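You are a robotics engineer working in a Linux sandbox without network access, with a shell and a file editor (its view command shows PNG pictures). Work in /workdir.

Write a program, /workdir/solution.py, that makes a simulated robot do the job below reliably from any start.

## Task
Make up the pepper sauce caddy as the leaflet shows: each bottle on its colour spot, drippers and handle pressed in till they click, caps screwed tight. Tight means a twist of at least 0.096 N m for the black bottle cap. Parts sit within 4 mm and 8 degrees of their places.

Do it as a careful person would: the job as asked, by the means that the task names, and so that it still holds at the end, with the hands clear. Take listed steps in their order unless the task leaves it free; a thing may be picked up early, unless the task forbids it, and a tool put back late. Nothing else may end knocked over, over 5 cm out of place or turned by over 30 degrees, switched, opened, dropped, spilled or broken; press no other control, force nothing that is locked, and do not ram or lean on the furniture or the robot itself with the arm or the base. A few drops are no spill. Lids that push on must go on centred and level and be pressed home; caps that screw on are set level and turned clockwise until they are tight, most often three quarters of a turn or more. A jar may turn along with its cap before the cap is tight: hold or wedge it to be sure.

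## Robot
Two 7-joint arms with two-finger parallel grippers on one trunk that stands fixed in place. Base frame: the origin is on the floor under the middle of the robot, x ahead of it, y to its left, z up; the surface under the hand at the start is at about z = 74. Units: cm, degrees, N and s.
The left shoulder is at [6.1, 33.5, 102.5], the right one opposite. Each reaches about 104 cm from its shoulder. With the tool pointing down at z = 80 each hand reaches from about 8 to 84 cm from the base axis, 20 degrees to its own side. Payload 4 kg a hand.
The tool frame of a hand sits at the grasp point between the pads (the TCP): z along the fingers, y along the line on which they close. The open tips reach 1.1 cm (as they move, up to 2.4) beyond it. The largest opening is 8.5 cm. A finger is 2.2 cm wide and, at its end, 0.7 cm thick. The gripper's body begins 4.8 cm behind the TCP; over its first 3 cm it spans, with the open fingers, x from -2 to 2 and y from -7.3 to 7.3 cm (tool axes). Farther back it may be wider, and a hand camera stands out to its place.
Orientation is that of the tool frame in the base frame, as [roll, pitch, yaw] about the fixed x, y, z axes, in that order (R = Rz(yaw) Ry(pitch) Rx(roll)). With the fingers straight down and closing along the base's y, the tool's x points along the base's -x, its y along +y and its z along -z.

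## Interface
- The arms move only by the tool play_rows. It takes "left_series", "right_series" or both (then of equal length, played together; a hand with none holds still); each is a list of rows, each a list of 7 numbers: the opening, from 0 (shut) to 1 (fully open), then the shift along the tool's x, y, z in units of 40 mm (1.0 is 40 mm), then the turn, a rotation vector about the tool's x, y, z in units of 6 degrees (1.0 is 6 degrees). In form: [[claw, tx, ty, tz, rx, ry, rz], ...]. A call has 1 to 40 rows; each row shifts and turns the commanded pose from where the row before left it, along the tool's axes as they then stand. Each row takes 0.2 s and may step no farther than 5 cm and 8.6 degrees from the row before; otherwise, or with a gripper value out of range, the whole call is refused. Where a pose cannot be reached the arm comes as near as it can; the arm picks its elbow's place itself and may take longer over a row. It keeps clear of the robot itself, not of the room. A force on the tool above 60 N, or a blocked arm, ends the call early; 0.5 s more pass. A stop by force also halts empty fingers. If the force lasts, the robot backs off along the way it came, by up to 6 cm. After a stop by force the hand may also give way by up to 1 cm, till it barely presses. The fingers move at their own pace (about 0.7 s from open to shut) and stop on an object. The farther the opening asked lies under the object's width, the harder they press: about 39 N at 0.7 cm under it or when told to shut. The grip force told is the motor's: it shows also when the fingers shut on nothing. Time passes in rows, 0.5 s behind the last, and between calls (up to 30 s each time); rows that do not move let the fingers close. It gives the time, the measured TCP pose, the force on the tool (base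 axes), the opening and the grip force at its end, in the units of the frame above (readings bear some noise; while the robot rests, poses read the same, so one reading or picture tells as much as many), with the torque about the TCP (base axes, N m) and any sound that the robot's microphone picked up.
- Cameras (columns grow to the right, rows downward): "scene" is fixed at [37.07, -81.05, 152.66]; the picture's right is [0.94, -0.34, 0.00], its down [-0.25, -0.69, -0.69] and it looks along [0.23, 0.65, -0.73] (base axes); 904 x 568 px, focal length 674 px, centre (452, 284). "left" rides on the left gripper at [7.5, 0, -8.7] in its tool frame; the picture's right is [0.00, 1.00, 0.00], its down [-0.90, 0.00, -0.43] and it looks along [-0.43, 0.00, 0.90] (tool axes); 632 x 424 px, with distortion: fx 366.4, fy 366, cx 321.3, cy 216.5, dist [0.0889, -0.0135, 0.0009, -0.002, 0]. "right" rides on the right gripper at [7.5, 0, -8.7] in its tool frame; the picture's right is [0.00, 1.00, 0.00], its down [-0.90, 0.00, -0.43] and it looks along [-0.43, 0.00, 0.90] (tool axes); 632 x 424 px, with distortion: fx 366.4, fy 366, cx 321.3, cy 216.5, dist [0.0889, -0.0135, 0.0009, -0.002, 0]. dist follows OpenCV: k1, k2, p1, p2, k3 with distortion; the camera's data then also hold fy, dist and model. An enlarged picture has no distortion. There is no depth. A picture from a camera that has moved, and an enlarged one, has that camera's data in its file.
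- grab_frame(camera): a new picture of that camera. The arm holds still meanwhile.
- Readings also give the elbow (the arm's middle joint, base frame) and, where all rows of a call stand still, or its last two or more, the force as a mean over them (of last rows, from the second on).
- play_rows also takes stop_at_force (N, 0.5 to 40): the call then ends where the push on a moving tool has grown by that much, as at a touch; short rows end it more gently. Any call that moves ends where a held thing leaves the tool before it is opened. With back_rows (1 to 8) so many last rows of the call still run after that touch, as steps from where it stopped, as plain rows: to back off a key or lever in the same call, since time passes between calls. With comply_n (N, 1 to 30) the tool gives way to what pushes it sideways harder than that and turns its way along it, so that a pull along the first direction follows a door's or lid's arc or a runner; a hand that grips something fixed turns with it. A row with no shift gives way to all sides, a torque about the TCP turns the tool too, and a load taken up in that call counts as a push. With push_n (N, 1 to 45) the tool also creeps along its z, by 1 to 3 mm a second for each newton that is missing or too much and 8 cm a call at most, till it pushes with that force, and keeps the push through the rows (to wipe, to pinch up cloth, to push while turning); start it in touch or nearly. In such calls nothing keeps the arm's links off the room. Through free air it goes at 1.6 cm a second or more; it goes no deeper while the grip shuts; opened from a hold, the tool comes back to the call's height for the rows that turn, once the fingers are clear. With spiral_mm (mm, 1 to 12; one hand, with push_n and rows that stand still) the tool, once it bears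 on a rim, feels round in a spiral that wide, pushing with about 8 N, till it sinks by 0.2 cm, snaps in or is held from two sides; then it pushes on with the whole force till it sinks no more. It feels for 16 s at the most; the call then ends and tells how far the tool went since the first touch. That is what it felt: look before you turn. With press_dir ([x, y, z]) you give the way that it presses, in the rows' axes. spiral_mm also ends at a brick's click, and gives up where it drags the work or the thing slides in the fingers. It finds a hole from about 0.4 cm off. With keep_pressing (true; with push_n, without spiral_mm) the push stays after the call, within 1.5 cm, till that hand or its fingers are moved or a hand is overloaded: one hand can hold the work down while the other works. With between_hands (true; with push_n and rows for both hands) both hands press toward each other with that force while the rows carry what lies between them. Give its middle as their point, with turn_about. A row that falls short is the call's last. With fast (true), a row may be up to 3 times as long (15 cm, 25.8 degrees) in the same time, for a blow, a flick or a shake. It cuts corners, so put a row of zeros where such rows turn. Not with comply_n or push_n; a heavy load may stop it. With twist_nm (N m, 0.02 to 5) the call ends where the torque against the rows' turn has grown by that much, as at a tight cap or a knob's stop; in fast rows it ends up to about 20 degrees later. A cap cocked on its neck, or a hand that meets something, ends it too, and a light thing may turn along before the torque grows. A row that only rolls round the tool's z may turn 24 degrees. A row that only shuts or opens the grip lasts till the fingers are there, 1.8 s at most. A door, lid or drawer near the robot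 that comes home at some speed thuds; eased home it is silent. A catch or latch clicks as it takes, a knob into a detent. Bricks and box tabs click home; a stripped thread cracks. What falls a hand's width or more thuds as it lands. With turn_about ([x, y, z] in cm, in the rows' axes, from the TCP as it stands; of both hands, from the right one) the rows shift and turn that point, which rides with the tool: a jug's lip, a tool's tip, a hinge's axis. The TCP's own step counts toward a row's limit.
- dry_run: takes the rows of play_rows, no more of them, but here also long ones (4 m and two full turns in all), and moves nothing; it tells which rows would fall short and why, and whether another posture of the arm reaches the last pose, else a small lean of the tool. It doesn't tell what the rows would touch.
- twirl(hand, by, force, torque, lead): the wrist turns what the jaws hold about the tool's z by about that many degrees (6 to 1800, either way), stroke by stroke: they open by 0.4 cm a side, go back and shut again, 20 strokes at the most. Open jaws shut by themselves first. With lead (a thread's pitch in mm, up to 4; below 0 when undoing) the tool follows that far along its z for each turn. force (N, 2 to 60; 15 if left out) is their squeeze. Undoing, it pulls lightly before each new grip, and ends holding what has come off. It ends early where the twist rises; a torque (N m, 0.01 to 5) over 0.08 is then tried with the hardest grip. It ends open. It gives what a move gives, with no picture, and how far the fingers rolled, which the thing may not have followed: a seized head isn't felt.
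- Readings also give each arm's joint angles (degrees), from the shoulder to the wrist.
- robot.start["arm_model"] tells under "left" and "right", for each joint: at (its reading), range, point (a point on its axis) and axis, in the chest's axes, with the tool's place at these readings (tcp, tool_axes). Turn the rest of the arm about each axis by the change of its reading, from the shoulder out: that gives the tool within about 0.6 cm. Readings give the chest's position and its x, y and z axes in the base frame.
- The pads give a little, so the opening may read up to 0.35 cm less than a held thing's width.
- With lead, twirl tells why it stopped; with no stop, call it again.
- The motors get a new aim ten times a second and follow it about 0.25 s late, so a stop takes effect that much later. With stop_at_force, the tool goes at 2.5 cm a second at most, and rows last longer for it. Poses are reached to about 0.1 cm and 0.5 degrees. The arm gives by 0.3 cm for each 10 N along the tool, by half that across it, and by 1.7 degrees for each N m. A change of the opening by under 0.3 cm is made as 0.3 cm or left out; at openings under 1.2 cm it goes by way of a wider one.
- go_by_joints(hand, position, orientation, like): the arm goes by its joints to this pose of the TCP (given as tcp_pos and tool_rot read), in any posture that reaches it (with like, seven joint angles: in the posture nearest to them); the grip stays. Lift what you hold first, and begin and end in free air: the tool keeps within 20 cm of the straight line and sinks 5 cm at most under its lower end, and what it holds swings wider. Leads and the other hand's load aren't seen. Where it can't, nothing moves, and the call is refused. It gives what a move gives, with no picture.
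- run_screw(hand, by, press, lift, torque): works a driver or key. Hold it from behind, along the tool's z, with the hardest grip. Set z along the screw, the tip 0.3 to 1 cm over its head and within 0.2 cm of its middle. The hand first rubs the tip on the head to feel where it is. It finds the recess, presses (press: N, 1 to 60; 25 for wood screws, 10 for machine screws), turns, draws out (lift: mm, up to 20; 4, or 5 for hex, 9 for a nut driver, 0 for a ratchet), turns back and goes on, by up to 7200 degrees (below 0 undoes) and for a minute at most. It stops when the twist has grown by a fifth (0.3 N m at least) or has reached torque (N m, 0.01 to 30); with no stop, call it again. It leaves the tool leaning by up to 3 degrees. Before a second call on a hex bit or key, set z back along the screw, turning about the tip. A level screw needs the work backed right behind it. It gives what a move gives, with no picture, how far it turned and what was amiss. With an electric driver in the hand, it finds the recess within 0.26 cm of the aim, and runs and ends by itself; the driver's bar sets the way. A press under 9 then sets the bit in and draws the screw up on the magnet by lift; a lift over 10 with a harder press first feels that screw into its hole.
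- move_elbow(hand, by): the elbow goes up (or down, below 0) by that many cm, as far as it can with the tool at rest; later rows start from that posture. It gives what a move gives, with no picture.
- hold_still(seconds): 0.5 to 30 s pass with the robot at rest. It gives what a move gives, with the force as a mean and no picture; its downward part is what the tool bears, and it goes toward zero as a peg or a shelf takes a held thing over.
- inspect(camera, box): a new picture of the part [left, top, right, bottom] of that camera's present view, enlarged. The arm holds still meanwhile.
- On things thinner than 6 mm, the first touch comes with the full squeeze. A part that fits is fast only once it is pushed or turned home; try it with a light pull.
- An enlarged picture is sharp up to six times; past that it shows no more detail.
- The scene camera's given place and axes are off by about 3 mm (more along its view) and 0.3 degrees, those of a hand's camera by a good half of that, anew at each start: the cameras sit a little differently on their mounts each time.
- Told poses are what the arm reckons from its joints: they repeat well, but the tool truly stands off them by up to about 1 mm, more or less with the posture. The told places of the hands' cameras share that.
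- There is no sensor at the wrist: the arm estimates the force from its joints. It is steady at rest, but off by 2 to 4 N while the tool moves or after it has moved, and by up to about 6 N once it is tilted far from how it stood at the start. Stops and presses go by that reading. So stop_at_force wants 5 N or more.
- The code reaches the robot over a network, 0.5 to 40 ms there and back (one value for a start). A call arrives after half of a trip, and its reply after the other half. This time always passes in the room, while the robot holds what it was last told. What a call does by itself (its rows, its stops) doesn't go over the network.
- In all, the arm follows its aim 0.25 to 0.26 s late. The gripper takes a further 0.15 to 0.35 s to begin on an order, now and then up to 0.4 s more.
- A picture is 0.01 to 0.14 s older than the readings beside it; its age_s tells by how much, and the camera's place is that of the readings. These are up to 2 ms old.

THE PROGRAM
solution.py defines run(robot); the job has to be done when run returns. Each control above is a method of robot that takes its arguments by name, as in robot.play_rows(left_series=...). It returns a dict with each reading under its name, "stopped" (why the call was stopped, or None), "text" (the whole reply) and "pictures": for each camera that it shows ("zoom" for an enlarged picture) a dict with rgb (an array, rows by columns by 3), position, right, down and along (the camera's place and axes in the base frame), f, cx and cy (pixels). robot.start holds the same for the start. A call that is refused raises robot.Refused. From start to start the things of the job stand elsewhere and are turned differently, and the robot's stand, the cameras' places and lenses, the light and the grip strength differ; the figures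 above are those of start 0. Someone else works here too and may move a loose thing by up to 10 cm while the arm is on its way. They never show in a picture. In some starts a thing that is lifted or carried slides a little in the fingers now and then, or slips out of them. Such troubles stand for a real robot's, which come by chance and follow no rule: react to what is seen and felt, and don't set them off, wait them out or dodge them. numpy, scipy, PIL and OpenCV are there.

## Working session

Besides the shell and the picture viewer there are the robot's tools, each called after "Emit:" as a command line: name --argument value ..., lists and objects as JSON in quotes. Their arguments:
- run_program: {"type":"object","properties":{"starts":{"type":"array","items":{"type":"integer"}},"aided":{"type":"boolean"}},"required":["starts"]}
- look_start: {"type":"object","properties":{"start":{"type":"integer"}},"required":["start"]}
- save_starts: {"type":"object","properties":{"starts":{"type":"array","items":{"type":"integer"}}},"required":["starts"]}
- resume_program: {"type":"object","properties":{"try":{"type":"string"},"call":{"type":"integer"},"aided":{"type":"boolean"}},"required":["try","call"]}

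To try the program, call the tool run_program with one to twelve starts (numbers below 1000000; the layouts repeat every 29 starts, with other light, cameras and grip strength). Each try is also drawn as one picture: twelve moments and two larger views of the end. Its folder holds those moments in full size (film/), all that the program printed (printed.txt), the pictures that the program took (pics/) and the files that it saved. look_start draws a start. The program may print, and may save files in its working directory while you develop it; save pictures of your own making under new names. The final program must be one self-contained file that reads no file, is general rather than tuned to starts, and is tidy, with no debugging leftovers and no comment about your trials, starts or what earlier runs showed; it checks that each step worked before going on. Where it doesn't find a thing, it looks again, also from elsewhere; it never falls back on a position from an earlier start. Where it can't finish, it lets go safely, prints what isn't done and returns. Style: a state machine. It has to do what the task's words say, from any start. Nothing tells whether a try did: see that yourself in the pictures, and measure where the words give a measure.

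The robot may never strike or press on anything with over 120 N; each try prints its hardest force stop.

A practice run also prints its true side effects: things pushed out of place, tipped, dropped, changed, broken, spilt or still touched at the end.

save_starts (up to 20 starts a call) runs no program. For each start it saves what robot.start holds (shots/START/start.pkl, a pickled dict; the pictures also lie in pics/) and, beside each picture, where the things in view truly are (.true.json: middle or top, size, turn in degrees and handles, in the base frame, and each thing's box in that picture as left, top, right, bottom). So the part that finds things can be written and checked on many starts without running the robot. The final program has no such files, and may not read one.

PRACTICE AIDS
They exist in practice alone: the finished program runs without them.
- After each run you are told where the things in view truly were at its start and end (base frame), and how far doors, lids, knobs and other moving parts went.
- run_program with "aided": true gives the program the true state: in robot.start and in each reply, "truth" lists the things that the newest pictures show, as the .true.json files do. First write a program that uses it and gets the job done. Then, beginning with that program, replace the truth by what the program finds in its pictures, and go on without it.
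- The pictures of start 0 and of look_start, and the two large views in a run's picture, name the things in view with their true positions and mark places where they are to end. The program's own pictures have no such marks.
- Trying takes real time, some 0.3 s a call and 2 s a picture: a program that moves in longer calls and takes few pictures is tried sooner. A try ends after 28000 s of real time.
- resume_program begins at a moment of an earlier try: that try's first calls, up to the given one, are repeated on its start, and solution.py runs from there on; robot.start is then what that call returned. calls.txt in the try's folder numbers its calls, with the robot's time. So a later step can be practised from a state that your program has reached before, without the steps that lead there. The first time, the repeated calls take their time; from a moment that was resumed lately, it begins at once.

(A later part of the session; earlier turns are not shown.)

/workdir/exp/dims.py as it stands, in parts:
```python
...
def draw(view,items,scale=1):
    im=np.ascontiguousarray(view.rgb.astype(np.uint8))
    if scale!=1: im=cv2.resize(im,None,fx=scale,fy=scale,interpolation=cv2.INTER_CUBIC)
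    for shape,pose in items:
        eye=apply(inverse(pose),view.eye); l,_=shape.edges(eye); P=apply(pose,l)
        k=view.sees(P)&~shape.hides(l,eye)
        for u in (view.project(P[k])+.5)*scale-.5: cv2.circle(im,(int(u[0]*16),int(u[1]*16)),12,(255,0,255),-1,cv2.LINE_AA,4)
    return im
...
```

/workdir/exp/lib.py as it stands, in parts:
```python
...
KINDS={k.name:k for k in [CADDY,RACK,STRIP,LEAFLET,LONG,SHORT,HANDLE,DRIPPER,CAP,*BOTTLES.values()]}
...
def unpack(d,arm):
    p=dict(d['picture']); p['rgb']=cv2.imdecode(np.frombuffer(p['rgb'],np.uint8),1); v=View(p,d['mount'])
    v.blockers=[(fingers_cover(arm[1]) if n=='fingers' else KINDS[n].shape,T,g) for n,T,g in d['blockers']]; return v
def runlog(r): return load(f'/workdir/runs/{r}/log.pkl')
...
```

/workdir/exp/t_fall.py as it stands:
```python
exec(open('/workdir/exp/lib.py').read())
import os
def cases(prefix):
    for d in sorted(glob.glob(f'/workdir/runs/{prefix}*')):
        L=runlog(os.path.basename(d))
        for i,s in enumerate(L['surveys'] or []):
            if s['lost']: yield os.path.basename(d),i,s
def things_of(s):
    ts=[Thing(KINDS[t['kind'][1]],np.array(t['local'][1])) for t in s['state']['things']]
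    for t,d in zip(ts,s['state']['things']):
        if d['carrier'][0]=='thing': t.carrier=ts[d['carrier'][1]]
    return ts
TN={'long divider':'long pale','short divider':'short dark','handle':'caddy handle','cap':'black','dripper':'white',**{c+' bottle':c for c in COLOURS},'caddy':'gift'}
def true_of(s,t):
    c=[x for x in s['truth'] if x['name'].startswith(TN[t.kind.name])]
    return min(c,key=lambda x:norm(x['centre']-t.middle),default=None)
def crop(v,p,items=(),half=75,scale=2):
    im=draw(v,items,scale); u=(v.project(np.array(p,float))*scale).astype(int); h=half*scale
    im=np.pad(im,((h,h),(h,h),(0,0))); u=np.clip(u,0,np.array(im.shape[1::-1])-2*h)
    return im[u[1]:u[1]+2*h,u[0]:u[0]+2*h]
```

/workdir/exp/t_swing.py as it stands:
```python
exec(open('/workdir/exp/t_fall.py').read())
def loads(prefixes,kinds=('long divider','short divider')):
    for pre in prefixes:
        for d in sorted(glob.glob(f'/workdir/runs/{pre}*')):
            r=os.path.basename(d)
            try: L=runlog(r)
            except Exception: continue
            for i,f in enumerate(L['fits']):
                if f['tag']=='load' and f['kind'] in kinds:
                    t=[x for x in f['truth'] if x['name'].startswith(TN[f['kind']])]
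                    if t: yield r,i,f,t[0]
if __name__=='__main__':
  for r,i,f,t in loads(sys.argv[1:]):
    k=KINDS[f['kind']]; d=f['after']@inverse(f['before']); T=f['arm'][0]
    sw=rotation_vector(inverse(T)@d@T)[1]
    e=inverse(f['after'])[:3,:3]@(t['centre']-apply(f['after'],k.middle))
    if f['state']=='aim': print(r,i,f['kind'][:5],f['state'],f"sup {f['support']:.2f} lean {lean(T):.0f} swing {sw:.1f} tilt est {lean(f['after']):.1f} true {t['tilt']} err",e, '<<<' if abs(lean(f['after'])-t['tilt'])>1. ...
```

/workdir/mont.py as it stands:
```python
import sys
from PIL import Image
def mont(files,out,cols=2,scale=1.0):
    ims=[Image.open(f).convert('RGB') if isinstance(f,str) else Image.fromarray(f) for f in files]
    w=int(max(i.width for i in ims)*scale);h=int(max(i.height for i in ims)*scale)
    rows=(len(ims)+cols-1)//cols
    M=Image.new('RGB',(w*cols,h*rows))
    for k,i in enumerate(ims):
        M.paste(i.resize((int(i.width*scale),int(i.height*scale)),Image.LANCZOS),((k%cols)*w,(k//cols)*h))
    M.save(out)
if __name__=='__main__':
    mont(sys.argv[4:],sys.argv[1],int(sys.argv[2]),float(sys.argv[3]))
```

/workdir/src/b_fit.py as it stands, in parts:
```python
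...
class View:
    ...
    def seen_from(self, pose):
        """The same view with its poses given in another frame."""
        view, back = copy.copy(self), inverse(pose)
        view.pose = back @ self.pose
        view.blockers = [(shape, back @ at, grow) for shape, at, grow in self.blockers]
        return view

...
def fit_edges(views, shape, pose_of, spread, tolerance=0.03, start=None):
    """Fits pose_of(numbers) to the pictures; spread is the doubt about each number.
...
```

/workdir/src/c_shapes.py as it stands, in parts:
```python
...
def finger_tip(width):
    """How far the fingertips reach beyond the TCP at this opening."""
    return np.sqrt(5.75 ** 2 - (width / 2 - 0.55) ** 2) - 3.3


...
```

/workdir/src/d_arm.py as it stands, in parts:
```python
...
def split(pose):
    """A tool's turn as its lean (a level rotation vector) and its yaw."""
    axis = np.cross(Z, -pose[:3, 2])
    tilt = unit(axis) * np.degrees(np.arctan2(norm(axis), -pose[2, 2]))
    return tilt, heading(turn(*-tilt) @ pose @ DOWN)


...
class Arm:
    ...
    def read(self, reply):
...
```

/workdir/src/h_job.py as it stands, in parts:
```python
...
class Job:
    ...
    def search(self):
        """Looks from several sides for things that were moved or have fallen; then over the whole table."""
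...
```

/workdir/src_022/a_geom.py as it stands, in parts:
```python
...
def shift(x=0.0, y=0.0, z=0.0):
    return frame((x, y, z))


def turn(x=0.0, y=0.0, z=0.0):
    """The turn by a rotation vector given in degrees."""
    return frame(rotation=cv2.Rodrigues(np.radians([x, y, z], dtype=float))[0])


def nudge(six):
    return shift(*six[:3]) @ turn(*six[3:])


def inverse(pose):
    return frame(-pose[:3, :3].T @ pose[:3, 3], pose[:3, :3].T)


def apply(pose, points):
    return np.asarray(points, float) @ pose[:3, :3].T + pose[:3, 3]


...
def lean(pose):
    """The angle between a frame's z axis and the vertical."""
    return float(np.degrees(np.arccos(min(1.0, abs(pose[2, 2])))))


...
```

View /workdir/tmp/a.png

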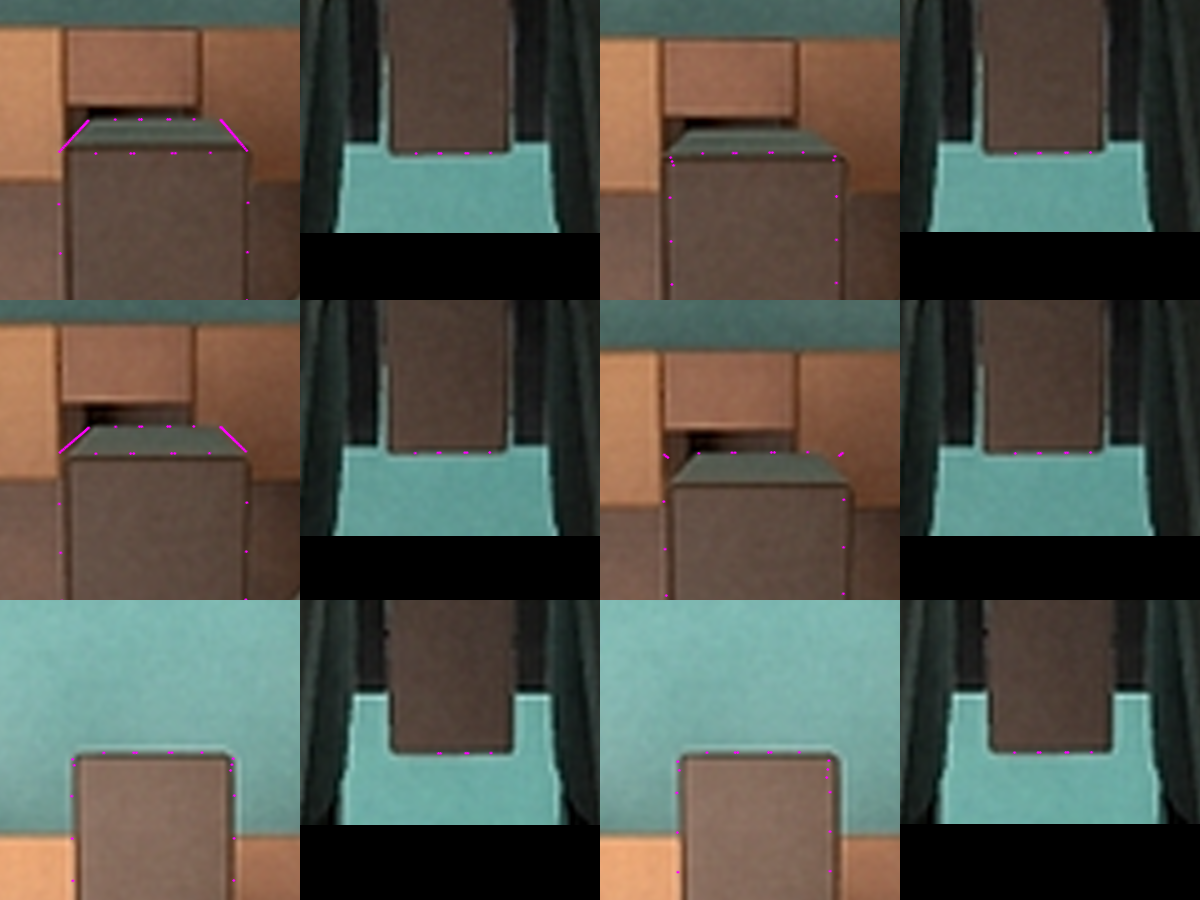

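```bash
cd /workdir; cat > exp/t_load3.py <<'E'
exec(open('/workdir/exp/t_swing.py').read().split("if __name__")[0])
res=[]
for r,i,f,t in loads(sys.argv[1:]):
    if f['state'] not in ('aim','enter') or lean(f['after'])>40: continue
    k=KINDS[f['kind']]; T,w=f['arm']; v=unpack(f['view'],f['arm']).seen_from(T); local0=inverse(T)@f['before']
    pads=shift(z=finger_tip(w)-0.7); views=[v]
    def fit(local, wide=1, roll=0.4, doubt=0.0):
        pivot = shift(*(inverse(local) @ pads)[:3, 3])
        def local_of(n):
            return pads @ nudge([*n[:5], 0]) @ inverse(pads) @ local @ pivot @ turn(z=n[5]) @ inverse(pivot)
        spread = [0.12 * wide, 0.07, 0.1 * wide, roll, 1.2 * wide, 0.4]
        numbers, support, _ = fit_edges(views, k.shape, local_of, spread)
        return support , local_of(numbers)
    down=-T[2,:3]; lever = np.cross(apply(local0, k.middle) - pads[:3, 3], down)[1]
    H={}
    for drop in (0,.4,.8,1.2):
        for swing in np.sign(lever)*np.arange(0,20 if abs(lever)>1 else 1,4):
            H[drop,abs(swing)]=fit(shift(*drop*down)@pads@turn(y=swing)@inverse(pads)@local0)
    b=max(H,key=lambda q:H[q][0])
    W={('0',wd):fit(H[0,0][1],wd) for wd in (4,9)}; W.update({('b',wd):fit(H[b][1],wd) for wd in (4,9)})
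    def d(h):
        P=T@h[1]; e=inverse(P)[:3,:3]@(t['centre']-apply(P,k.middle))
        return f"{h[0]:.2f} t{lean(P):.1f} z{e[2]:.2f}"
    print(r[2:],i,f['kind'][:5],f['state'][:3],'true',t['tilt'],'| none',d(H[0,0]),'| best',b[0],int(b[1]),d(H[b]),'|',*[d(W[q]) for q in [('0',4),('0',9),('b',9)]],flush=True)
E
python3 exp/t_load3.py 020 021 022_start69 024 > tmp/o1.txt; awk '{ if ($6!="") print }' tmp/o1.txt | python3 -c "
import sys,re
for l in sys.stdin:
    m=re.search(r'true (\d+) \| none (\S+) t(\S+) z(\S+) \| best \S+ \S+ (\S+) t(\S+) z(\S+)',l); tr,s0,t0,z0,s1,t1,z1=map(float,m.groups())
    tr=min(tr,180-tr)
    if abs(t0-tr)>1.6 or abs(t1-tr)>1.6 or abs(z0)>.25 or abs(z1)>.25: print(l.strip())
"; wc -l tmp/o1.txt
```

```text
0_start58 11 short aim true 0 | none 0.61 t0.2 z0.04 | best 0 4 0.62 t3.4 z0.22 | 0.59 t0.5 z-0.10 0.62 t3.0 z0.19 0.59 t0.5 z-0.10
0_start63 9 short aim true 2 | none 0.59 t1.8 z-0.11 | best 0 8 0.64 t7.5 z0.07 | 0.65 t4.3 z0.09 0.65 t4.6 z0.12 0.61 t9.2 z-0.19
0_start63 10 short aim true 5 | none 0.80 t0.4 z-0.07 | best 0.4 0 0.84 t2.1 z0.22 | 0.89 t3.7 z0.10 0.89 t3.7 z0.10 0.77 t6.3 z-0.11
1_start67 14 short aim true 4 | none 0.74 t0.4 z-0.07 | best 0 4 0.91 t3.5 z-0.03 | 0.91 t0.1 z0.01 0.91 t0.1 z0.01 0.91 t0.1 z0.01
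1_start67 17 short aim true 20 | none 0.57 t0.5 z-1.41 | best 1.2 16 0.66 t17.2 z0.26 | 0.60 t1.0 z-1.11 0.60 t1.0 z-1.10 0.79 t22.8 z0.63
1_start67 18 short aim true 5 | none 0.90 t0.8 z-0.02 | best 0.4 0 0.90 t1.9 z-0.00 | 0.93 t4.7 z-0.06 0.79 t10.5 z0.21 0.79 t9.5 z0.17
1_start67 23 short ent true 0 | none 0.65 t1.0 z0.01 | best 0 4 0.66 t3.8 z0.04 | 0.66 t3.2 z-0.02 0.50 t1.5 z-0.53 0.67 t3.1 z-0.03
1_start68 8 short ent true 1 | none 0.69 t0.4 z0.07 | best 0 4 0.69 t3.0 z0.24 | 0.63 t1.1 z-0.24 0.62 t1.6 z-0.22 0.62 t1.6 z-0.22
1_start70 1 long  aim true 0 | none 0.59 t0.4 z-0.31 | best 0.4 0 0.75 t0.2 z-0.01 | 0.75 t0.2 z-0.02 0.69 t6.7 z-0.20 0.70 t3.4 z-0.07
1_start70 5 long  ent true 1 | none 0.62 t0.8 z-0.29 | best 0.4 0 0.84 t0.6 z-0.01 | 0.79 t1.4 z-0.12 0.79 t1.5 z-0.12 0.77 t2.9 z-0.05
1_start70 8 short aim true 1 | none 0.47 t0.7 z-0.05 | best 0.4 4 0.55 t4.3 z0.30 | 0.58 t1.2 z0.12 0.59 t1.4 z0.13 0.57 t1.7 z0.15
1_start70 10 short ent true 0 | none 0.62 t0.5 z0.02 | best 0 4 0.62 t3.5 z0.18 | 0.62 t2.1 z0.12 0.62 t2.4 z0.13 0.62 t2.5 z0.14
2_start69 2 long  aim true 0 | none 0.54 t0.1 z-0.44 | best 0.4 0 0.67 t0.0 z-0.09 | 0.69 t1.5 z-0.29 0.45 t6.1 z-1.17 0.69 t1.5 z-0.29
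2_start69 4 long  ent true 6 | none 0.59 t0.6 z-0.09 | best 0 0 0.59 t0.6 z-0.09 | 0.70 t7.7 z-0.23 0.51 t0.2 z-1.18 0.51 t0.2 z-1.18
2_start69 5 long  aim true 6 | none 0.62 t8.2 z-0.14 | best 0.4 0 0.64 t7.6 z0.19 | 0.74 t8.6 z-0.04 0.58 t3.2 z-1.48 0.61 t11.1 z-0.47
2_start69 6 long  aim true 3 | none 0.86 t0.8 z-0.10 | best 0 0 0.86 t0.8 z-0.10 | 0.86 t1.7 z-0.09 0.71 t6.9 z-0.93 0.71 t6.9 z-0.93
2_start69 12 long  aim true 180 | none 0.90 t0.3 z-0.18 | best 0.4 4 0.94 t4.6 z0.31 | 0.88 t4.0 z0.15 0.88 t4.0 z0.15 0.88 t4.0 z0.15
2_start69 26 long  aim true 179 | none 0.78 t0.1 z0.19 | best 0 4 0.78 t2.8 z0.16 | 0.79 t2.0 z0.24 0.79 t2.0 z0.24 0.81 t3.3 z0.09
4_start69 1 long  aim true 0 | none 0.68 t0.5 z0.26 | best 0 0 0.68 t0.5 z0.26 | 0.81 t0.5 z-0.07 0.70 t6.6 z-0.69 0.70 t6.6 z-0.69
4_start71 15 short aim true 0 | none 0.63 t0.2 z0.01 | best 0.4 8 0.68 t7.8 z0.65 | 0.66 t1.2 z-0.03 0.67 t5.6 z0.02 0.52 t6.0 z-0.57
4_start71 16 short aim true 8 | none 0.79 t1.8 z0.46 | best 0 0 0.79 t1.8 z0.46 | 0.94 t6.4 z0.08 0.94 t6.4 z0.08 0.94 t6.4 z0.08
4_start71 19 short aim true 1 | none 0.63 t0.4 z0.09 | best 0 4 0.67 t3.3 z0.26 | 0.65 t1.6 z0.12 0.66 t3.5 z0.21 0.48 t5.2 z-0.51
4_start71 21 short aim true 3 | none 0.71 t0.8 z0.29 | best 0 0 0.71 t0.8 z0.29 | 0.69 t0.2 z0.27 0.41 t10.1 z-0.61 0.41 t10.1 z-0.61
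4_start71 23 short ent true 4 | none 0.73 t1.6 z0.35 | best 0 0 0.73 t1.6 z0.35 | 0.70 t0.4 z0.19 0.64 t2.6 z0.01 0.64 t2.6 z0.01
4_start71 24 short aim true 18 | none 0.26 t1.6 z0.89 | best 0.8 4 0.37 t2.2 z1.83 | 0.45 t3.8 z0.79 0.48 t14.1 z-0.06 0.46 t14.3 z-0.02
4_start71 25 short aim true 5 | none 0.60 t0.1 z-0.13 | best 0 4 0.64 t2.3 z-0.08 | 0.61 t0.1 z-0.11 0.84 t4.7 z0.11 0.59 t0.1 z-0.11
4_start71 33 short aim true 0 | none 0.69 t0.6 z-0.00 | best 0 4 0.73 t3.8 z0.23 | 0.73 t3.7 z0.23 0.51 t10.4 z-0.67 0.74 t4.0 z0.30
4_start71 35 short ent true 4 | none 0.81 t0.2 z0.20 | best 0 0 0.81 t0.2 z0.20 | 0.81 t0.2 z0.20 0.81 t0.5 z0.18 0.81 t0.5 z0.18
4_start71 36 short aim true 4 | none 0.77 t0.2 z0.27 | best 0 0 0.77 t0.2 z0.27 | 0.78 t4.9 z0.01 0.76 t5.2 z-0.01 0.76 t5.2 z-0.01
4_start71 38 short ent true 5 | none 0.78 t0.7 z0.26 | best 0 4 0.79 t4.0 z0.43 | 0.79 t1.4 z0.22 0.75 t1.9 z0.25 0.75 t1.7 z0.26
4_start71 39 short aim true 21 | none 0.37 t2.4 z0.84 | best 0.4 4 0.46 t1.3 z1.24 | 0.69 t15.1 z0.27 0.80 t21.0 z0.10 0.80 t21.0 z0.10
4_start87 8 long  aim true 0 | none 0.85 t0.5 z-0.04 | best 0 4 0.93 t3.6 z0.28 | 0.79 t1.6 z-0.18 0.92 t3.7 z0.41 0.81 t2.1 z0.24
4_start87 18 short ent true 1 | none 0.69 t0.7 z0.18 | best 0.4 0 0.70 t1.0 z0.28 | 0.69 t3.3 z0.23 0.69 t3.5 z0.24 0.69 t3.4 z0.24
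4_start95 17 short aim true 1 | none 0.88 t0.4 z0.28 | best 0 0 0.88 t0.4 z0.28 | 0.89 t0.5 z0.27 0.88 t0.5 z0.27 0.88 t0.5 z0.27
4_start95 22 short ent true 0 | none 0.67 t0.9 z0.17 | best 0 4 0.67 t3.4 z0.30 | 0.66 t2.9 z0.26 0.70 t4.3 z0.10 0.70 t6.4 z0.18
105 tmp/o1.txt
```

```bash
cd /workdir; for s in 87 95; do echo == $s; cut -c1-210 runs/024_start$s/log.txt | grep -v "play_rows {}" | sed -n '/plan == handle/,$p' | head -60; done
```

```text
== 87
[571 1379s] plan == handle: left lean 20 at [82.2  18.62]
[576 1388s]    #50 see handle sup 0.82 [ 0.36  0.14 -0.08 -0.08  0.   -0.39] true caddy han d[0.04 0.02 0.08] yaw0 tilt0
[581 1396s] take w 1.76 g 34.5 F [ 0.9 -1.5 -2.1]
[582 1398s] FORCED DROP 0 at [82.26 18.21 77.33]
[582 1398s] TROUBLE the handle was dropped 
[596 1423s]     locate 0.00 0.00 0.00 0.30 0.21 0.13 0.17 0.09 0.07 0.05 0.22 0.12 0.01 0.07 0.12 0.09 0.02 0.03 0.03 0.31 0.00 0.31 0.31
[596 1423s] search found handle at [90.73 18.68 75.8 ] up [ 0.   -0.99 -0.12] true caddy han d[0.27 0.02 0.1 ] tilt98
[596 1423s] plan == set down: left lean 36 at [82.99 18.05] -> [57.   19.52 74.49] up [ 0.   -1.    0.03] lean 45
[599 1448s]    #51 see handle sup 0.83 [-0.   -0.35  0.11 -1.74  0.18 -0.15] true caddy han d[ 7.86  0.63 -3.18] yaw-0 tilt98
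[603 1456s] take w 1.01 g 23.8 F [ 1.3 -0.9 -2.3]
[606 1462s]    #52 load handle sup 0.86 [ 0.08  0.11  0.03  0.23 -0.51 -0.03] true caddy han d[ 0.13 -7.86 -1.03] yaw-0 tilt88
[610 1469s]      play_rows {'stop_at_force': 9} off [0.09 0.1  0.94] F [3.3 0.3 0.9] T [ 0.18  0.17 -0.3 ] w 1.01 | stopped in row 19 (left hand): the force on the tool changed by as much as was asked; the comm
[610 1469s] set_down left [ 0.06  0.08 -0.03 -0.   -0.16 -0.27] misses 0
[613 1472s]    #53 see handle sup 0.87 [ 0.08  0.03 -0.1  -0.07 -0.2   0.02] true caddy han d[ 0.08 -8.02 -0.86] yaw-0 tilt88
[613 1472s] plan == put back: right lean 30 at [57.   19.52]
[620 1492s]    #54 see handle sup 0.87 [-0.13 -0.07  0.05 -0.34 -0.2   0.15] true caddy han d[-0.13 -7.87 -0.96] yaw-0 tilt88
[624 1500s] TROUBLE the handle slipped out of the fingers 
[638 1525s]     locate 0.00 -0.00 0.00 0.30 0.30 0.06 0.30 0.16 0.30 0.15 0.03 0.12 0.05 0.06 0.02 0.02 0.24 0.05 0.02 0.30 0.00 0.29 0.30
[638 1525s] search found handle at [56.51  9.89 74.69] up [ 0.   -1.    0.03] true caddy han d[-0.01  0.01  0.01] tilt88
[638 1525s] plan == put back: right lean 30 at [56.45 17.7 ]
[641 1556s]    #55 see handle sup 0.87 [-0.07 -0.05 -0.02 -0.19 -0.05  0.16] true caddy han d[-0.02 -7.82 -0.94] yaw-0 tilt88
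[645 1564s] take w 1.01 g 22.3 F [-0.6 -0.4 -0.7]
[649 1570s]    #56 load handle sup 0.97 [ 0.04 -0.   -0.05  0.03  0.23  0.  ] true caddy han d[-0.14 -0.06 -0.22] yaw-0 tilt0
[650 1570s]    #57 see rack sup 0.00 [ 0.  0.  0.  0.  0. -0.] true caddy han d[4.39 0.3  3.8 ] yaw-0 tilt0
[651 1570s]    #58 see rack sup 0.00 [ 0.  0.  0.  0.  0. -0.] true caddy han d[4.39 0.3  3.8 ] yaw-0 tilt0
[651 1570s] TROUBLE the rack is not where it was 
[653 1572s] TROUBLE the rack is not where it was 
[655 1575s] TROUBLE the rack is not where it was 
[657 1578s] TROUBLE the rack is not where it was 
[659 1582s] TROUBLE the rack is not where it was 
[661 1585s] TROUBLE the rack is not where it was 
[663 1588s] TROUBLE the rack is not where it was 
[665 1591s] TROUBLE the rack is not where it was 
[667 1594s] TROUBLE the rack is not where it was 
[669 1597s] TROUBLE the rack is not where it was 
[671 1616s]      play_rows {'stop_at_force': 8} off [-0.1   0.18  1.28] F [-0.4  1.8  3.6] T [ 0.46  0.14 -0.23] w 1.08 | stopped in row 40 (right hand): the force on the tool changed by as much as was asked; t
[677 1632s] finish 
[677 1632s] END real 2940 left 2
== 95
[421 958s] plan == handle: left lean 20 at [75.87 22.73]
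[426 972s]    #52 see handle sup 0.75 [ 0.05  0.22 -0.08 -0.17 -0.    0.26] true caddy han d[-0.08  0.1   0.08] yaw-0 tilt0
[430 979s] take w 1.76 g 35.6 F [-1.  -1.1 -0.8]
[432 982s] FORCED DROP 2 at [76.15 22.67 88.07]
[432 982s] TROUBLE the handle was dropped 
[447 1011s]     locate 0.00 0.00 0.00 0.23 0.23 0.22 0.10 0.11 0.11 0.05 0.03 0.23 0.24 0.03 0.05 0.01 0.03 0.01 0.02 0.24 0.01 0.22 0.24
[447 1011s] search found handle at [84.64 30.03 74.68] up [ 0.01 -1.    0.01] true caddy han d[-0.24 -0.03  0.02] tilt88
[447 1011s] plan == set down: left lean 29 at [76.92 28.81] -> [60.    4.52 74.49] up [ 0.   -1.    0.03] lean 30
[450 1037s]    #53 see handle sup 0.86 [ 0.02  0.17 -0.23  1.02 -0.48  0.88] true caddy han d[ 7.7   1.25 -0.83] yaw-1 tilt88
[454 1045s] take w 1.0 g 24.1 F [-1.  -1.   0.1]
[458 1052s]    #54 load handle sup 0.85 [-0.17 -0.18  0.21 -1.69  0.12 -0.74] true caddy han d[-0.2  -7.93 -1.1 ] yaw-0 tilt88
[461 1059s]      play_rows {'stop_at_force': 9} off [ 0.04 -0.14  0.86] F [ 0.3 -1.4  1.1] T [-0.03 -0.02 -0.04] w 1.0 | stopped in row 20 (left hand): the force on the tool changed by as much as was asked; the
[461 1059s] set_down left [0.01 0.15 0.11 0.14 0.06 0.16] misses 0
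[464 1061s]    #55 see handle sup 0.86 [ 0.01  0.02  0.11 -0.12  0.16 -0.02] true caddy han d[-0.09 -7.9  -0.87] yaw0 tilt88
[464 1061s] plan == put back: right lean 45 at [60.    4.52]
[470 1077s]    #56 see handle sup 0.78 [ 0.01 -0.01  0.15  0.14  0.27 -0.03] true caddy han d[-0.09 -7.87 -0.9 ] yaw0 tilt88
[474 1085s] take w 1.0 g 24.7 F [ 1.5 -1.2 -1.7]
[477 1091s]    #57 load handle sup 0.81 [-0.1  -0.05 -0.19  0.02 -1.76  0.16] true caddy han d[ 0.36  0.04 -0.09] yaw-0 tilt0
[478 1091s]    #58 see rack sup 0.89 [-0.19 -0.04  0.01  0.   -0.   -0.46] true caddy han d[4.58 0.32 3.99] yaw0 tilt0
[485 1099s]      play_rows {'stop_at_force': 7} off [0.   0.08 0.94] F [-1.  -0.4 -0.7] T [-0.01 -0.31 -0.06] w 1.0 | stopped in row 11 (right hand): the force on the tool changed by as much as was asked; the c
[485 1099s] enter left [-0.08  0.17  2.07  0.64  0.2   0.2 ] misses 0
[487 1100s]    #59 load handle sup 0.82 [-0.22 -0.12 -0.19 -0.32 -1.16 -0.23] true caddy han d[ 0.32  0.02 -0.13] yaw0 tilt2
[488 1100s]    #60 see rack sup 0.13 [ 0.03 -0.16 -0.    0.   -0.   -5.55] true caddy han d[4.73 0.36 3.59] yaw6 tilt2
[489 1100s]    #61 see rack sup 0.22 [ 1.5   1.46 -0.   -0.   -0.    3.48] true caddy han d[3.02 1.72 3.59] yaw-3 tilt2
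[489 1100s] TROUBLE the rack is not where it was 
[502 1118s] TROUBLE the rack is not where it was 
[515 1136s] TROUBLE the rack is not where it was 
[528 1159s] search found rack at [71.21 22.57 75.2 ] up [0. 0. 1.] true white dri d[  6.59 -18.07  -0.2 ] tilt57
[531 1166s]    #62 load handle sup 0.79 [-0.09  0.12  0.16 -0.13  0.32 -0.45] true caddy han d[ 0.14 -0.04 -0.16] yaw-0 tilt2
[532 1166s]    #63 see rack sup 0.76 [ 0.2   0.12  0.    0.   -0.   -0.13] true caddy han d[4.35 0.33 3.5 ] yaw0 tilt2
[539 1174s]      play_rows {'stop_at_force': 7} off [-0.03  0.08  0.75] F [-1.2  0.3  1.5] T [-0.04 -0.25 -0.09] w 1.0 | stopped in row 10 (right hand): the force on the tool changed by as much as was asked; th
[539 1174s] enter left [-0.    0.15  2.06  0.6  -0.13  0.32] misses 1
[541 1175s]    #64 load handle sup 0.78 [ 0.35 -0.06  0.32  0.13  1.88 -0.03] true caddy han d[-0.35 -0.17 -0.16] yaw-0 tilt2
[542 1175s]    #65 see rack sup 0.81 [-0.23 -0.01  0.    0.   -0.    0.43] true caddy han d[4.68 0.   3.7 ] yaw-0 tilt2
[550 1183s]    #66 load handle sup 0.81 [-0.   -0.04 -0.01  0.09  0.09  0.07] true caddy han d[-0.01 -0.24 -0.09] yaw-0 tilt0
[550 1183s] enter left [-0.01  0.01  1.19 -0.13  0.07 -0.  ] misses 2
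[551 1186s] lower left [-0.02  0.22  0.12  0.47  0.21 -0.06] misses 2
[554 1189s]    #67 see handle sup 0.81 [ 0.06  0.01  0.12 -0.04 -0.04  0.07] true caddy han d[-0.12 -0.18 -0.13] yaw-0 tilt0
[554 1189s] plan == handle: left lean 23 at [75.81 22.94]
[559 1204s]    #68 see handle sup 0.79 [ 0.39 -0.01 -0.14 -0.04 -0.    0.12] true caddy han d[-0.13  0.15  0.14] yaw-0 tilt0
[563 1210s] take w 1.76 g 24.0 F [-0.1 -2.  -0.7]
[570 1217s]    #69 load handle sup 0.70 [-0.04 -0.07  0.06  0.19  0.47  1.89] true caddy han d[-0.07  0.02  0.07] yaw-0 tilt0
[571 1217s]    #70 see caddy sup 0.13 [-0.21 -0.06 -0.01  0.    0.   -0.83] true gift cadd d[-1.11  0.83  0.09] yaw-16 tilt0
[572 1217s]    #71 see caddy sup 0.69 [  1.04  -0.25  -0.08   0.     0.   -17.31] true gift cadd d[-0.12  0.04  0.16] yaw-0 tilt0
[574 1224s]    #72 load handle sup 0.70 [-0.   -0.02 -0.01  0.11  0.05  0.  ] true caddy han d[-0.06 -0.04  0.08] yaw0 tilt0
[575 1224s]    #73 see caddy sup 0.81 [ 0.01  0.02 -0.01  0.    0.    0.01] true gift cadd d[-0.1   0.05  0.17] yaw-0 tilt0
[582 1230s]    #74 load handle sup 0.68 [-0.01 -0.03 -0.02  0.03 -0.04 -0.02] true caddy han d[-0.13 -0.05  0.03] yaw0 tilt0
[582 1230s] enter left [-0.05  0.09  1.94  0.04  0.06 -0.1 ] misses 0
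[583 1234s]      play_rows {'stop_at_force': 9} off [ 0.   -0.03  0.69] F [0.  0.4 2. ] T [-0.32  0.13 -0.18] w 1.76 | stopped in row 15 (left hand): the force on the tool changed by as much as was asked; the c
[583 1234s] lower left [ 0.01  0.09  0.28  0.15 -0.03 -0.02] misses 0
[588 1241s]      play_rows {'stop_at_force': 8} off [ 0.02 -0.01  0.65] F [ 0.5 -0.1  3.2] T [-0.13  0.18 -0.04] w 0.0 | stopped in row 8 (left hand): the force on the tool changed by as much as was asked; the 
[589 1243s]      play_rows {'push_n': 40.0, 'keep_pressing': True} off [-0.01  0.01 -0.18] F [-5.9  6.3 40. ] T [-0.03  0.46  0.  ] w 0.0 | None | heard: snap
[593 1249s]      play_rows {'stop_at_force': 8} off [-0.04  0.04  0.54] F [-0.2 -0.6  2. ] T [-0.02 -0.04  0.05] w 0.0 | stopped in row 8 (left hand): the force on the tool changed by as much as was asked; the 
[594 1251s]      play_rows {'push_n': 40.0, 'keep_pressing': True} off [ 0.04 -0.02 -0.09] F [-7.4  6.2 40.3] T [-0.01  0.07  0.08] w 0.0 | None | 
[598 1256s]      play_rows {'stop_at_force': 8} off [0.01 0.02 0.53] F [-0.1 -0.5  2.3] T [ 0.1  -0.09 -0.07] w 0.0 | stopped in row 8 (left hand): the force on the tool changed by as much as was asked; the com
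[599 1258s]      play_rows {'push_n': 40.0, 'keep_pressing': True} off [ 0.01 -0.03 -0.08] F [-6.8  6.4 39.2] T [ 0.22  0.16 -0.11] w 0.0 | None | 
[604 1263s]    #75 see handle sup 0.76 [ 0.07 -0.02  0.05 -0.12  0.05 -0.12] true caddy han d[-0.03  0.01  0.12] yaw0 tilt0
[606 1269s] finish 
[606 1269s] END real 2313 left 0
```

```bash
cd /workdir; for s in 67 91; do echo == $s; cut -c1-210 runs/024_start$s/log.txt | grep -v "play_rows {}" | sed -n '/plan == handle/,$p' | head -70; done
```

```text
== 67
[390 855s] plan == handle: left lean 20 at [70.3  17.47]
[396 868s]    #49 see handle sup 0.79 [ 0.07  0.19 -0.09 -0.23  0.   -0.18] true caddy han d[ 0.01 -0.02  0.09] yaw-0 tilt0
[400 876s] take w 1.76 g 26.5 F [ 1.7  0.6 -1.1]
[402 878s] FORCED DROP 3 at [70.5  17.54 87.82]
[402 878s] TROUBLE the handle was dropped 
[417 905s]     locate 0.00 0.00 0.00 0.22 0.17 0.23 0.11 0.17 0.09 0.05 0.03 0.00 0.03 0.00 0.02 0.04 0.00 0.04 0.01 0.23 0.00 0.24 0.23
[417 905s] search found handle at [81.31 20.41 76.05] up [ 0.   -0.98 -0.18] true caddy han d[-0.11 -0.01 -0.05] tilt99
[417 905s] plan == handle: left lean 80 at [73.62 20.63]
[421 944s]      play_rows {'stop_at_force': 6} off [ 0.08 -0.09  1.13] F [-1.5 -0.5  1.7] T [ 0.13 -0.41  0.11] w 0.0 | stopped in row 17 (left hand): the force on the tool changed by as much as was asked; the 
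[422 948s]      play_rows {'push_n': 8.0, 'keep_pressing': True} off [ 0.3   0.   -0.71] F [ 0.7 -1.2  7.5] T [ 0.18 -0.31  0.15] w 0.0 | None | 
[437 964s]     locate 0.00 0.00 0.00 0.31 0.31 0.17 0.31 0.31 0.01 0.01 0.07 0.17 0.03 0.05 0.17 0.04 0.07 0.07 0.05 0.31 0.00 0.31 0.31
[437 964s] search found handle at [84.77 23.73 74.84] up [-0.   -1.    0.04] true caddy han d[ 0.23 -0.13 -0.14] tilt88
[437 964s] plan == handle: left lean 68 at [77.06 24.96]
[441 998s]      play_rows {'stop_at_force': 6} off [ 0.04 -0.06  2.69] F [ 0.5  0.2 -2. ] T [ 0.11 -0.13  0.18] w 0.0 | stopped in row 11 (left hand): the force on the tool changed by as much as was asked; the 
[442 1002s]      play_rows {'push_n': 8.0, 'keep_pressing': True} off [ 0.36 -0.24 -1.4 ] F [ 4.  -2.7  5.6] T [ 0.07 -0.24  0.09] w 0.0 | None | 
[457 1023s]     locate 0.00 0.00 -0.00 0.29 0.29 0.29 0.13 0.29 0.03 0.00 0.14 0.04 0.00 0.03 0.04 0.04 0.04 0.09 0.05 0.29 0.00 0.29 0.29
[457 1023s] search found handle at [84.9  23.63 74.81] up [ 0.   -1.    0.05] true caddy han d[ 0.3  -0.03 -0.11] tilt88
[457 1023s] plan == handle: left lean 67 at [77.19 24.86]
[461 1058s]      play_rows {'stop_at_force': 6} off [ 0.04 -0.05  2.63] F [ 0.9 -1.5  1.2] T [0.39 0.13 0.28] w 0.0 | stopped in row 11 (left hand): the force on the tool changed by as much as was asked; the co
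[462 1062s]      play_rows {'push_n': 8.0, 'keep_pressing': True} off [ 0.43 -0.17 -1.37] F [ 4.  -2.8  7.3] T [ 0.05 -0.23  0.28] w 0.0 | None | 
[497 1129s]     locate 0.00 0.00 0.00 0.26 0.27 0.26 0.17 0.27 0.17 0.03 0.03 0.05 0.06 0.23 0.24 0.04 0.15 0.04 0.02 0.26 0.00 0.18 0.25
[497 1129s] search found handle at [85.52 23.57 74.8 ] up [-0.01 -1.   -0.01] true caddy han d[-0.12  0.03 -0.1 ] tilt88
[497 1129s] plan == handle: left lean 71 at [77.8  24.74]
[502 1170s]      play_rows {'stop_at_force': 6} off [ 0.06 -0.02  3.26] F [ 1.2 -0.2  0.1] T [ 0.22 -0.04  0.19] w 0.0 | stopped in row 9 (left hand): the force on the tool changed by as much as was asked; the 
[503 1178s]      play_rows {'push_n': 8.0, 'keep_pressing': True} off [ 0.16 -0.14 -1.37] F [-0.1 -2.9  7. ] T [ 0.25 -0.4   0.29] w 0.0 | None | 
[518 1196s]     locate 0.00 0.00 0.00 0.35 0.35 0.04 0.16 0.16 0.35 0.35 0.13 0.01 0.07 0.07 0.18 0.04 0.15 0.04 0.04 0.35 0.00 0.35 0.35
[518 1196s] search found handle at [92.74 28.93 74.79] up [-0.   -1.    0.04] true caddy han d[ 0.26 -0.03 -0.09] tilt88
[518 1196s] plan == handle: left lean 68 at [85.26 26.71]
[522 1228s]      play_rows {'stop_at_force': 6} off [-0.07 -0.05  2.55] F [-1.8 -1.4  0.7] T [ 0.29 -0.18  0.31] w 0.0 | stopped in row 11 (left hand): the force on the tool changed by as much as was asked; the
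[523 1236s]      play_rows {'push_n': 8.0, 'keep_pressing': True} off [ 0.25 -0.47 -1.03] F [-0.5 -6.6  8.1] T [ 0.25 -0.43  0.42] w 0.0 | None | 
[538 1256s]     locate 0.00 0.00 0.00 0.33 0.33 0.33 0.15 0.14 0.16 0.01 0.33 0.02 0.33 0.14 0.04 0.03 0.03 0.15 0.05 0.33 0.00 0.33 0.33
[538 1256s] search found handle at [92.49 31.2  74.79] up [-0.   -1.    0.04] true caddy han d[ 0.31  0.   -0.09] tilt88
[538 1256s] plan == handle: left lean 68 at [85.14 28.55]
[542 1288s]      play_rows {'stop_at_force': 6} off [-0.02 -0.16  2.54] F [ 0.   0.1 -1.1] T [ 0.02 -0.03  0.12] w 0.0 | stopped in row 10 (left hand): the force on the tool changed by as much as was asked; the
[543 1296s]      play_rows {'push_n': 8.0, 'keep_pressing': True} off [ 0.45 -0.13 -1.04] F [ 5.7 -1.6  8.7] T [-0.03 -0.43  0.15] w 0.0 | None | 
[558 1318s]     locate -0.00 0.00 -0.00 0.32 0.32 0.32 0.16 0.32 0.11 0.04 0.02 0.16 0.04 0.01 0.05 0.32 0.02 0.13 0.05 0.32 0.00 0.32 0.32
[558 1318s] search found handle at [91.87 31.95 74.8 ] up [-0.   -1.    0.04] true caddy han d[ 0.23  0.05 -0.1 ] tilt88
[558 1318s] plan == handle: left lean 68 at [84.56 29.21]
[562 1349s]      play_rows {'stop_at_force': 6} off [0.07 0.06 3.02] F [ 0.5  1.5 -0.6] T [-0.06 -0.06  0.11] w 0.0 | stopped in row 9 (left hand): the force on the tool changed by as much as was asked; the com
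[563 1357s]      play_rows {'push_n': 8.0, 'keep_pressing': True} off [ 0.48 -0.12 -1.51] F [ 5.  -3.   9.1] T [-0.03 -0.3   0.12] w 0.0 | None | 
[597 1421s]     locate 0.00 -0.00 0.00 0.00 0.02 0.01 0.01 0.02 0.01 0.01 0.01 0.01 0.00 0.01 0.01 0.00 0.01 0.00 0.01 0.02 0.00 0.02 0.02
[597 1421s] TROUBLE the handle is not where it was 
[610 1477s]     locate 0.00 0.00 0.00 0.31 0.30 0.30 0.03 0.30 0.11 0.10 0.03 0.30 0.02 0.08 0.08 0.02 0.27 0.03 0.02 0.30 0.00 0.30 0.30
[610 1477s] search found handle at [92.03 31.91 74.8 ] up [ 0.   -1.    0.04] true caddy han d[ 0.27  0.09 -0.1 ] tilt88
[610 1477s] plan == handle: left lean 68 at [84.73 29.16]
[612 1501s]     dry_run left hand would fall short: row 9, 10 (row 9: the arm is stretched; short by 0.6 cm and 2.0 degrees; another posture of the arm reaches the last pose)
[613 1504s] TROUBLE the left arm fell short by 32.1 cm and 52 degrees 
[626 1519s]     locate 0.00 0.00 0.00 0.32 0.32 0.32 0.19 0.16 0.18 0.04 0.03 0.32 0.08 0.06 0.32 0.01 0.19 0.03 0.06 0.32 0.00 0.32 0.32
[626 1519s] search found handle at [92.11 32.01 74.79] up [-0.   -1.    0.02] true caddy han d[ 0.19 -0.01 -0.09] tilt88
[626 1519s] plan == handle: left lean 69 at [84.79 29.27]
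[631 1550s]      play_rows {'stop_at_force': 6} off [ 0.04 -0.04  3.1 ] F [-3.4 -0.7  0.6] T [ 0.12 -0.33  0.59] w 0.0 | stopped in row 10 (left hand): the force on the tool changed by as much as was asked; the
[632 1558s]      play_rows {'push_n': 8.0, 'keep_pressing': True} off [ 0.2  -0.06 -1.46] F [ 3.6 -4.5  7.7] T [ 0.29 -0.71  0.48] w 0.0 | None | 
[647 1586s]     locate -0.00 0.00 -0.00 0.27 0.27 0.24 0.27 0.04 0.13 0.07 0.08 0.03 0.24 0.04 0.11 0.01 0.08 0.27 0.02 0.27 0.00 0.27 0.27
[647 1586s] search found handle at [92.37 31.86 74.79] up [ 0.01 -1.    0.04] true caddy han d[ 0.23  0.14 -0.09] tilt88
[647 1586s] plan == set down: left lean 30 at [85.08 29.06] -> [65.24 51.51 74.49] up [ 0.   -1.    0.03] lean 30
[650 1612s]    #50 see handle sup 0.78 [-0.19 -0.04  0.14 -0.65  0.03  0.77] true caddy han d[ 7.45  2.72 -0.95] yaw0 tilt88
[654 1620s] take w 1.01 g 30.7 F [ 0.3 -0.5 -2.4]
[657 1625s]    #51 load handle sup 0.86 [-0.17 -0.07  0.25  3.89 -1.8   1.96] true caddy han d[ 3.93 -6.9  -1.48] yaw1 tilt90
[664 1635s]      play_rows {'stop_at_force': 9} off [-0.04 -0.01  0.85] F [-1.6 -0.5  1.4] T [ 0.21 -0.25  0.56] w 1.01 | stopped in row 21 (left hand): the force on the tool changed by as much as was asked; th
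[664 1635s] set_down left [-0.05  0.03 -0.03 -0.   -0.03 -0.16] misses 0
[667 1638s]    #52 see handle sup 0.84 [-0.02 -0.08 -0.01 -0.37  0.   -0.13] true caddy han d[ 3.95 -6.93 -0.97] yaw0 tilt88
[667 1638s] plan == put back: left lean 30 at [65.24 51.51]
[670 1642s]    #53 see handle sup 0.83 [-0.05  0.06  0.12  0.12  0.   -0.08] true caddy han d[ 3.86 -6.83 -0.83] yaw0 tilt88
[674 1649s] take w 1.01 g 32.0 F [ 0.2  0.9 -0.4]
[677 1656s]    #54 load handle sup 0.79 [-0.26 -0.09 -0.15 -0.27 -0.77  0.08] true caddy han d[ 0.15 -0.02 -0.04] yaw0 tilt0
[678 1656s]    #55 see rack sup 0.60 [ 0.32  0.11  0.   -0.   -0.    0.51] true caddy han d[3.2  2.74 3.6 ] yaw-1 tilt0
[685 1663s]      play_rows {'stop_at_force': 7} off [-0.02 -0.09  0.56] F [1.5 0.6 0.2] T [ 0.19 -0.05  0.31] w 1.01 | stopped in row 10 (left hand): the force on the tool changed by as much as was asked; the c
[685 1663s] enter left [-0.02 -0.02  1.95  0.23 -0.02  0.31] misses 0
[687 1664s]    #56 load handle sup 0.81 [ 0.16 -0.03  0.16  0.03  0.67  0.17] true caddy han d[-0.06 -0.23 -0.08] yaw0 tilt1
[688 1664s]    #57 see rack sup 0.86 [-0.4   0.11 -0.01  0.   -0.   -0.64] true caddy han d[3.76 2.26 3.9 ] yaw1 tilt1
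== 91
[295 584s] plan == handle: left lean 20 at [81.74 29.08]
[300 599s]    #39 see handle sup 0.78 [ 0.    0.1  -0.11 -0.02 -0.   -0.13] true caddy han d[0.16 0.15 0.11] yaw0 tilt0
[304 606s] take w 1.78 g 22.0 F [1.  0.2 2.4]
[306 608s] FORCED DROP 3 at [80.38 28.94 90.86]
[306 608s] TROUBLE the handle was dropped 
[320 634s]     locate 0.00 0.00 0.00 0.24 0.24 0.07 0.24 0.02 0.09 0.09 0.24 0.02 0.24 0.08 0.03 0.07 0.24 0.02 0.03 0.24 0.00 0.24 0.24
[320 634s] search found handle at [98.72 26.85 74.79] up [ 0.   -1.    0.04] true caddy han d[ 0.18  0.35 -0.09] tilt88
[320 634s] plan == handle: left lean 68 at [92.94 21.6 ]
[326 668s]      play_rows {'stop_at_force': 6} off [ 0.1  -0.02  2.66] F [-0.8 -0.1  3.1] T [0.07 0.07 0.03] w 0.0 | stopped in row 9 (left hand): the force on the tool changed by as much as was asked; the comm
[327 672s]      play_rows {'push_n': 8.0, 'keep_pressing': True} off [ 0.25 -0.44 -1.13] F [-0.4 -3.8  7.8] T [-0.07 -0.27  0.04] w 0.0 | None | 
[342 687s]     locate 0.00 0.00 0.00 0.01 0.01 0.01 0.00 0.00 0.02 0.01 0.01 0.01 0.00 0.00 0.02 0.00 0.01 0.01 0.00 0.01 0.02 0.01 0.01
[342 687s] TROUBLE the handle is not where it was 
[355 718s]     locate 0.00 0.00 0.00 0.02 0.00 0.00 0.02 0.02 0.00 0.01 0.01 0.01 0.00 0.01 0.01 0.01 0.00 0.01 0.00 0.01 0.02 0.00 0.02
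[355 718s] TROUBLE the handle is not where it was 
[386 797s]     locate -0.00 0.00 -0.00 0.03 0.10 0.09 0.01 0.00 0.01 0.02 0.00 0.00 0.00 0.01 0.01 0.00 0.00 0.00 0.01 0.10 0.06 0.01 0.00
[386 797s] search found handle at [92.44 37.84 81.41] up [-0.    0.5   0.87] true caddy han d[ 7.06 -8.64 -6.71] tilt88
[386 797s] plan == put back: left lean 58 at [94.87 34.82]
[389 835s]    #40 see handle sup 0.21 [ 0.06 -0.3   0.17  0.09 -0.18  0.1 ] true caddy han d[ 4.89 -5.85 -1.02] yaw-1 tilt88
[389 835s] TROUBLE the handle is not where it was 
[403 853s]     locate 0.00 0.00 0.00 0.01 0.02 0.01 0.00 0.01 0.00 0.00 0.00 0.02 0.01 0.01 0.01 0.00 0.00 0.00 0.00 0.02 0.02 0.02 0.02
[403 853s] TROUBLE the handle is not where it was 
[416 888s]     locate 0.00 0.00 0.00 0.31 0.31 0.13 0.31 0.11 0.08 0.03 0.03 0.03 0.31 0.11 0.10 0.02 0.31 0.01 0.01 0.31 0.00 0.31 0.31
[416 888s] search found handle at [99.32 28.9  74.85] up [-0.01 -1.    0.04] true caddy han d[ 0.18  0.3  -0.15] tilt88
[416 888s] plan == handle: left lean 59 at [93.21 24.04]
[416 888s] TROUBLE the handle lies out of reach 
[429 922s]     locate 0.00 0.00 0.00 0.17 0.10 0.17 0.17 0.10 0.11 0.07 0.17 0.04 0.06 0.17 0.03 0.02 0.17 0.06 0.15 0.17 0.00 0.17 0.17
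[429 922s] search found handle at [99.29 28.86 74.84] up [-0.   -1.    0.05] true caddy han d[ 0.21  0.34 -0.14] tilt88
[429 922s] plan == handle: left lean 59 at [93.15 24.03]
[433 954s]      play_rows {'stop_at_force': 6} off [ 0.01 -0.03  2.82] F [-0.3  0.4  4.1] T [-0.14  0.33 -0.07] w 0.0 | stopped in row 10 (left hand): the force on the tool changed by as much as was asked; the 
[434 962s]      play_rows {'push_n': 8.0, 'keep_pressing': True} off [ 0.06 -0.26 -0.84] F [ 0.4 -3.4  6.4] T [ 0.07 -0.17  0.28] w 0.0 | None | 
[466 1023s]     locate 0.00 0.00 0.00 0.00 0.00 0.00 0.00 0.00 0.00 0.00 0.00 0.00 0.00 0.00 0.00 0.00 0.00 0.00 0.00 0.00 0.00 0.00 0.00
[466 1023s] TROUBLE the handle is not where it was 
[481 1072s]     locate 0.00 0.00 0.00 0.05 0.14 0.14 0.07 0.05 0.02 0.02 0.01 0.01 0.01 0.07 0.03 0.01 0.14 0.00 0.00 0.14 0.00 0.14 0.14
[481 1072s] search found handle at [99.94 38.84 74.91] up [-0.   -1.    0.04] true caddy han d[ 0.26  0.36 -0.21] tilt88
[481 1072s] plan == handle: left lean 59 at [93.81 34.  ]
[481 1072s] TROUBLE the handle lies out of reach 
[491 1103s]     locate 0.00 0.00 0.03 0.06 0.09 0.10 0.09 0.02 0.09 0.05 0.03 0.02 0.01 0.25 0.01 0.01 0.08 0.02 0.03 0.24 0.00 0.24 0.24
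[491 1103s] search found handle at [100.    38.86  74.9 ] up [-0.   -1.    0.04] true caddy han d[ 0.2   0.34 -0.2 ] tilt88
[491 1103s] plan == handle: left lean 59 at [93.86 34.03]
[491 1103s] TROUBLE the handle lies out of reach 
[493 1127s] finish 
[493 1127s] END real 2248 left 1
```

```bash
cd /workdir; python3 - <<'E'
exec(open('/workdir/exp/lib.py').read())
ims=[]
for r,idx in (('024_start95',[58,60,61,63]),('024_start87',[56,57])):
    L=runlog(r)
    for i in idx:
        f=L['fits'][i]; v=unpack(f['view'],f['arm']); ims.append(draw(v,[(KINDS[f['kind']].shape,f['before'])]))
mont(ims,'/workdir/tmp/a.png',3,.75)
E
cat exp/t_survey.py
```

```text
exec(open('/workdir/exp/lib.py').read())
import time,os
for d in sorted(sum([glob.glob(f'/workdir/runs/{p}*') for p in sys.argv[1:]],[])):
    r=os.path.basename(d)
    if not os.path.exists(d+'/log.pkl'): continue
    s=runlog(r)['surveys'][0]; sv=Survey([unpack(*v) for v in s['views']]); tr=list(truth(int(r.split('start')[1])%29)); o=[]; t0=time.time()
    for k in [LEAFLET, CADDY, RACK, STRIP, *list(BOTTLES.values())[::-1]] + [CAP] * 4 + [DRIPPER] * 4:
        p=sv.find(k)
        if p is None: o.append('NONE '+k.name); continue
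        sv.explain(Thing(k,p)); T=[tpose(t) for t in tr if NAME.get(t['name']) is k]
        if k is CADDY: c=Thing(k,p)
        if T: t=min(T,key=lambda t:apart(t,p)); o.append(f"{k.name[:2]}{apart(t,p):.1f}")
    print(r,' '.join(o),[tuple(np.sign(v[:2]).astype(int).tolist()) for v in sv.spots(c).values()],f'{time.time()-t0:.0f}s',flush=True)
```

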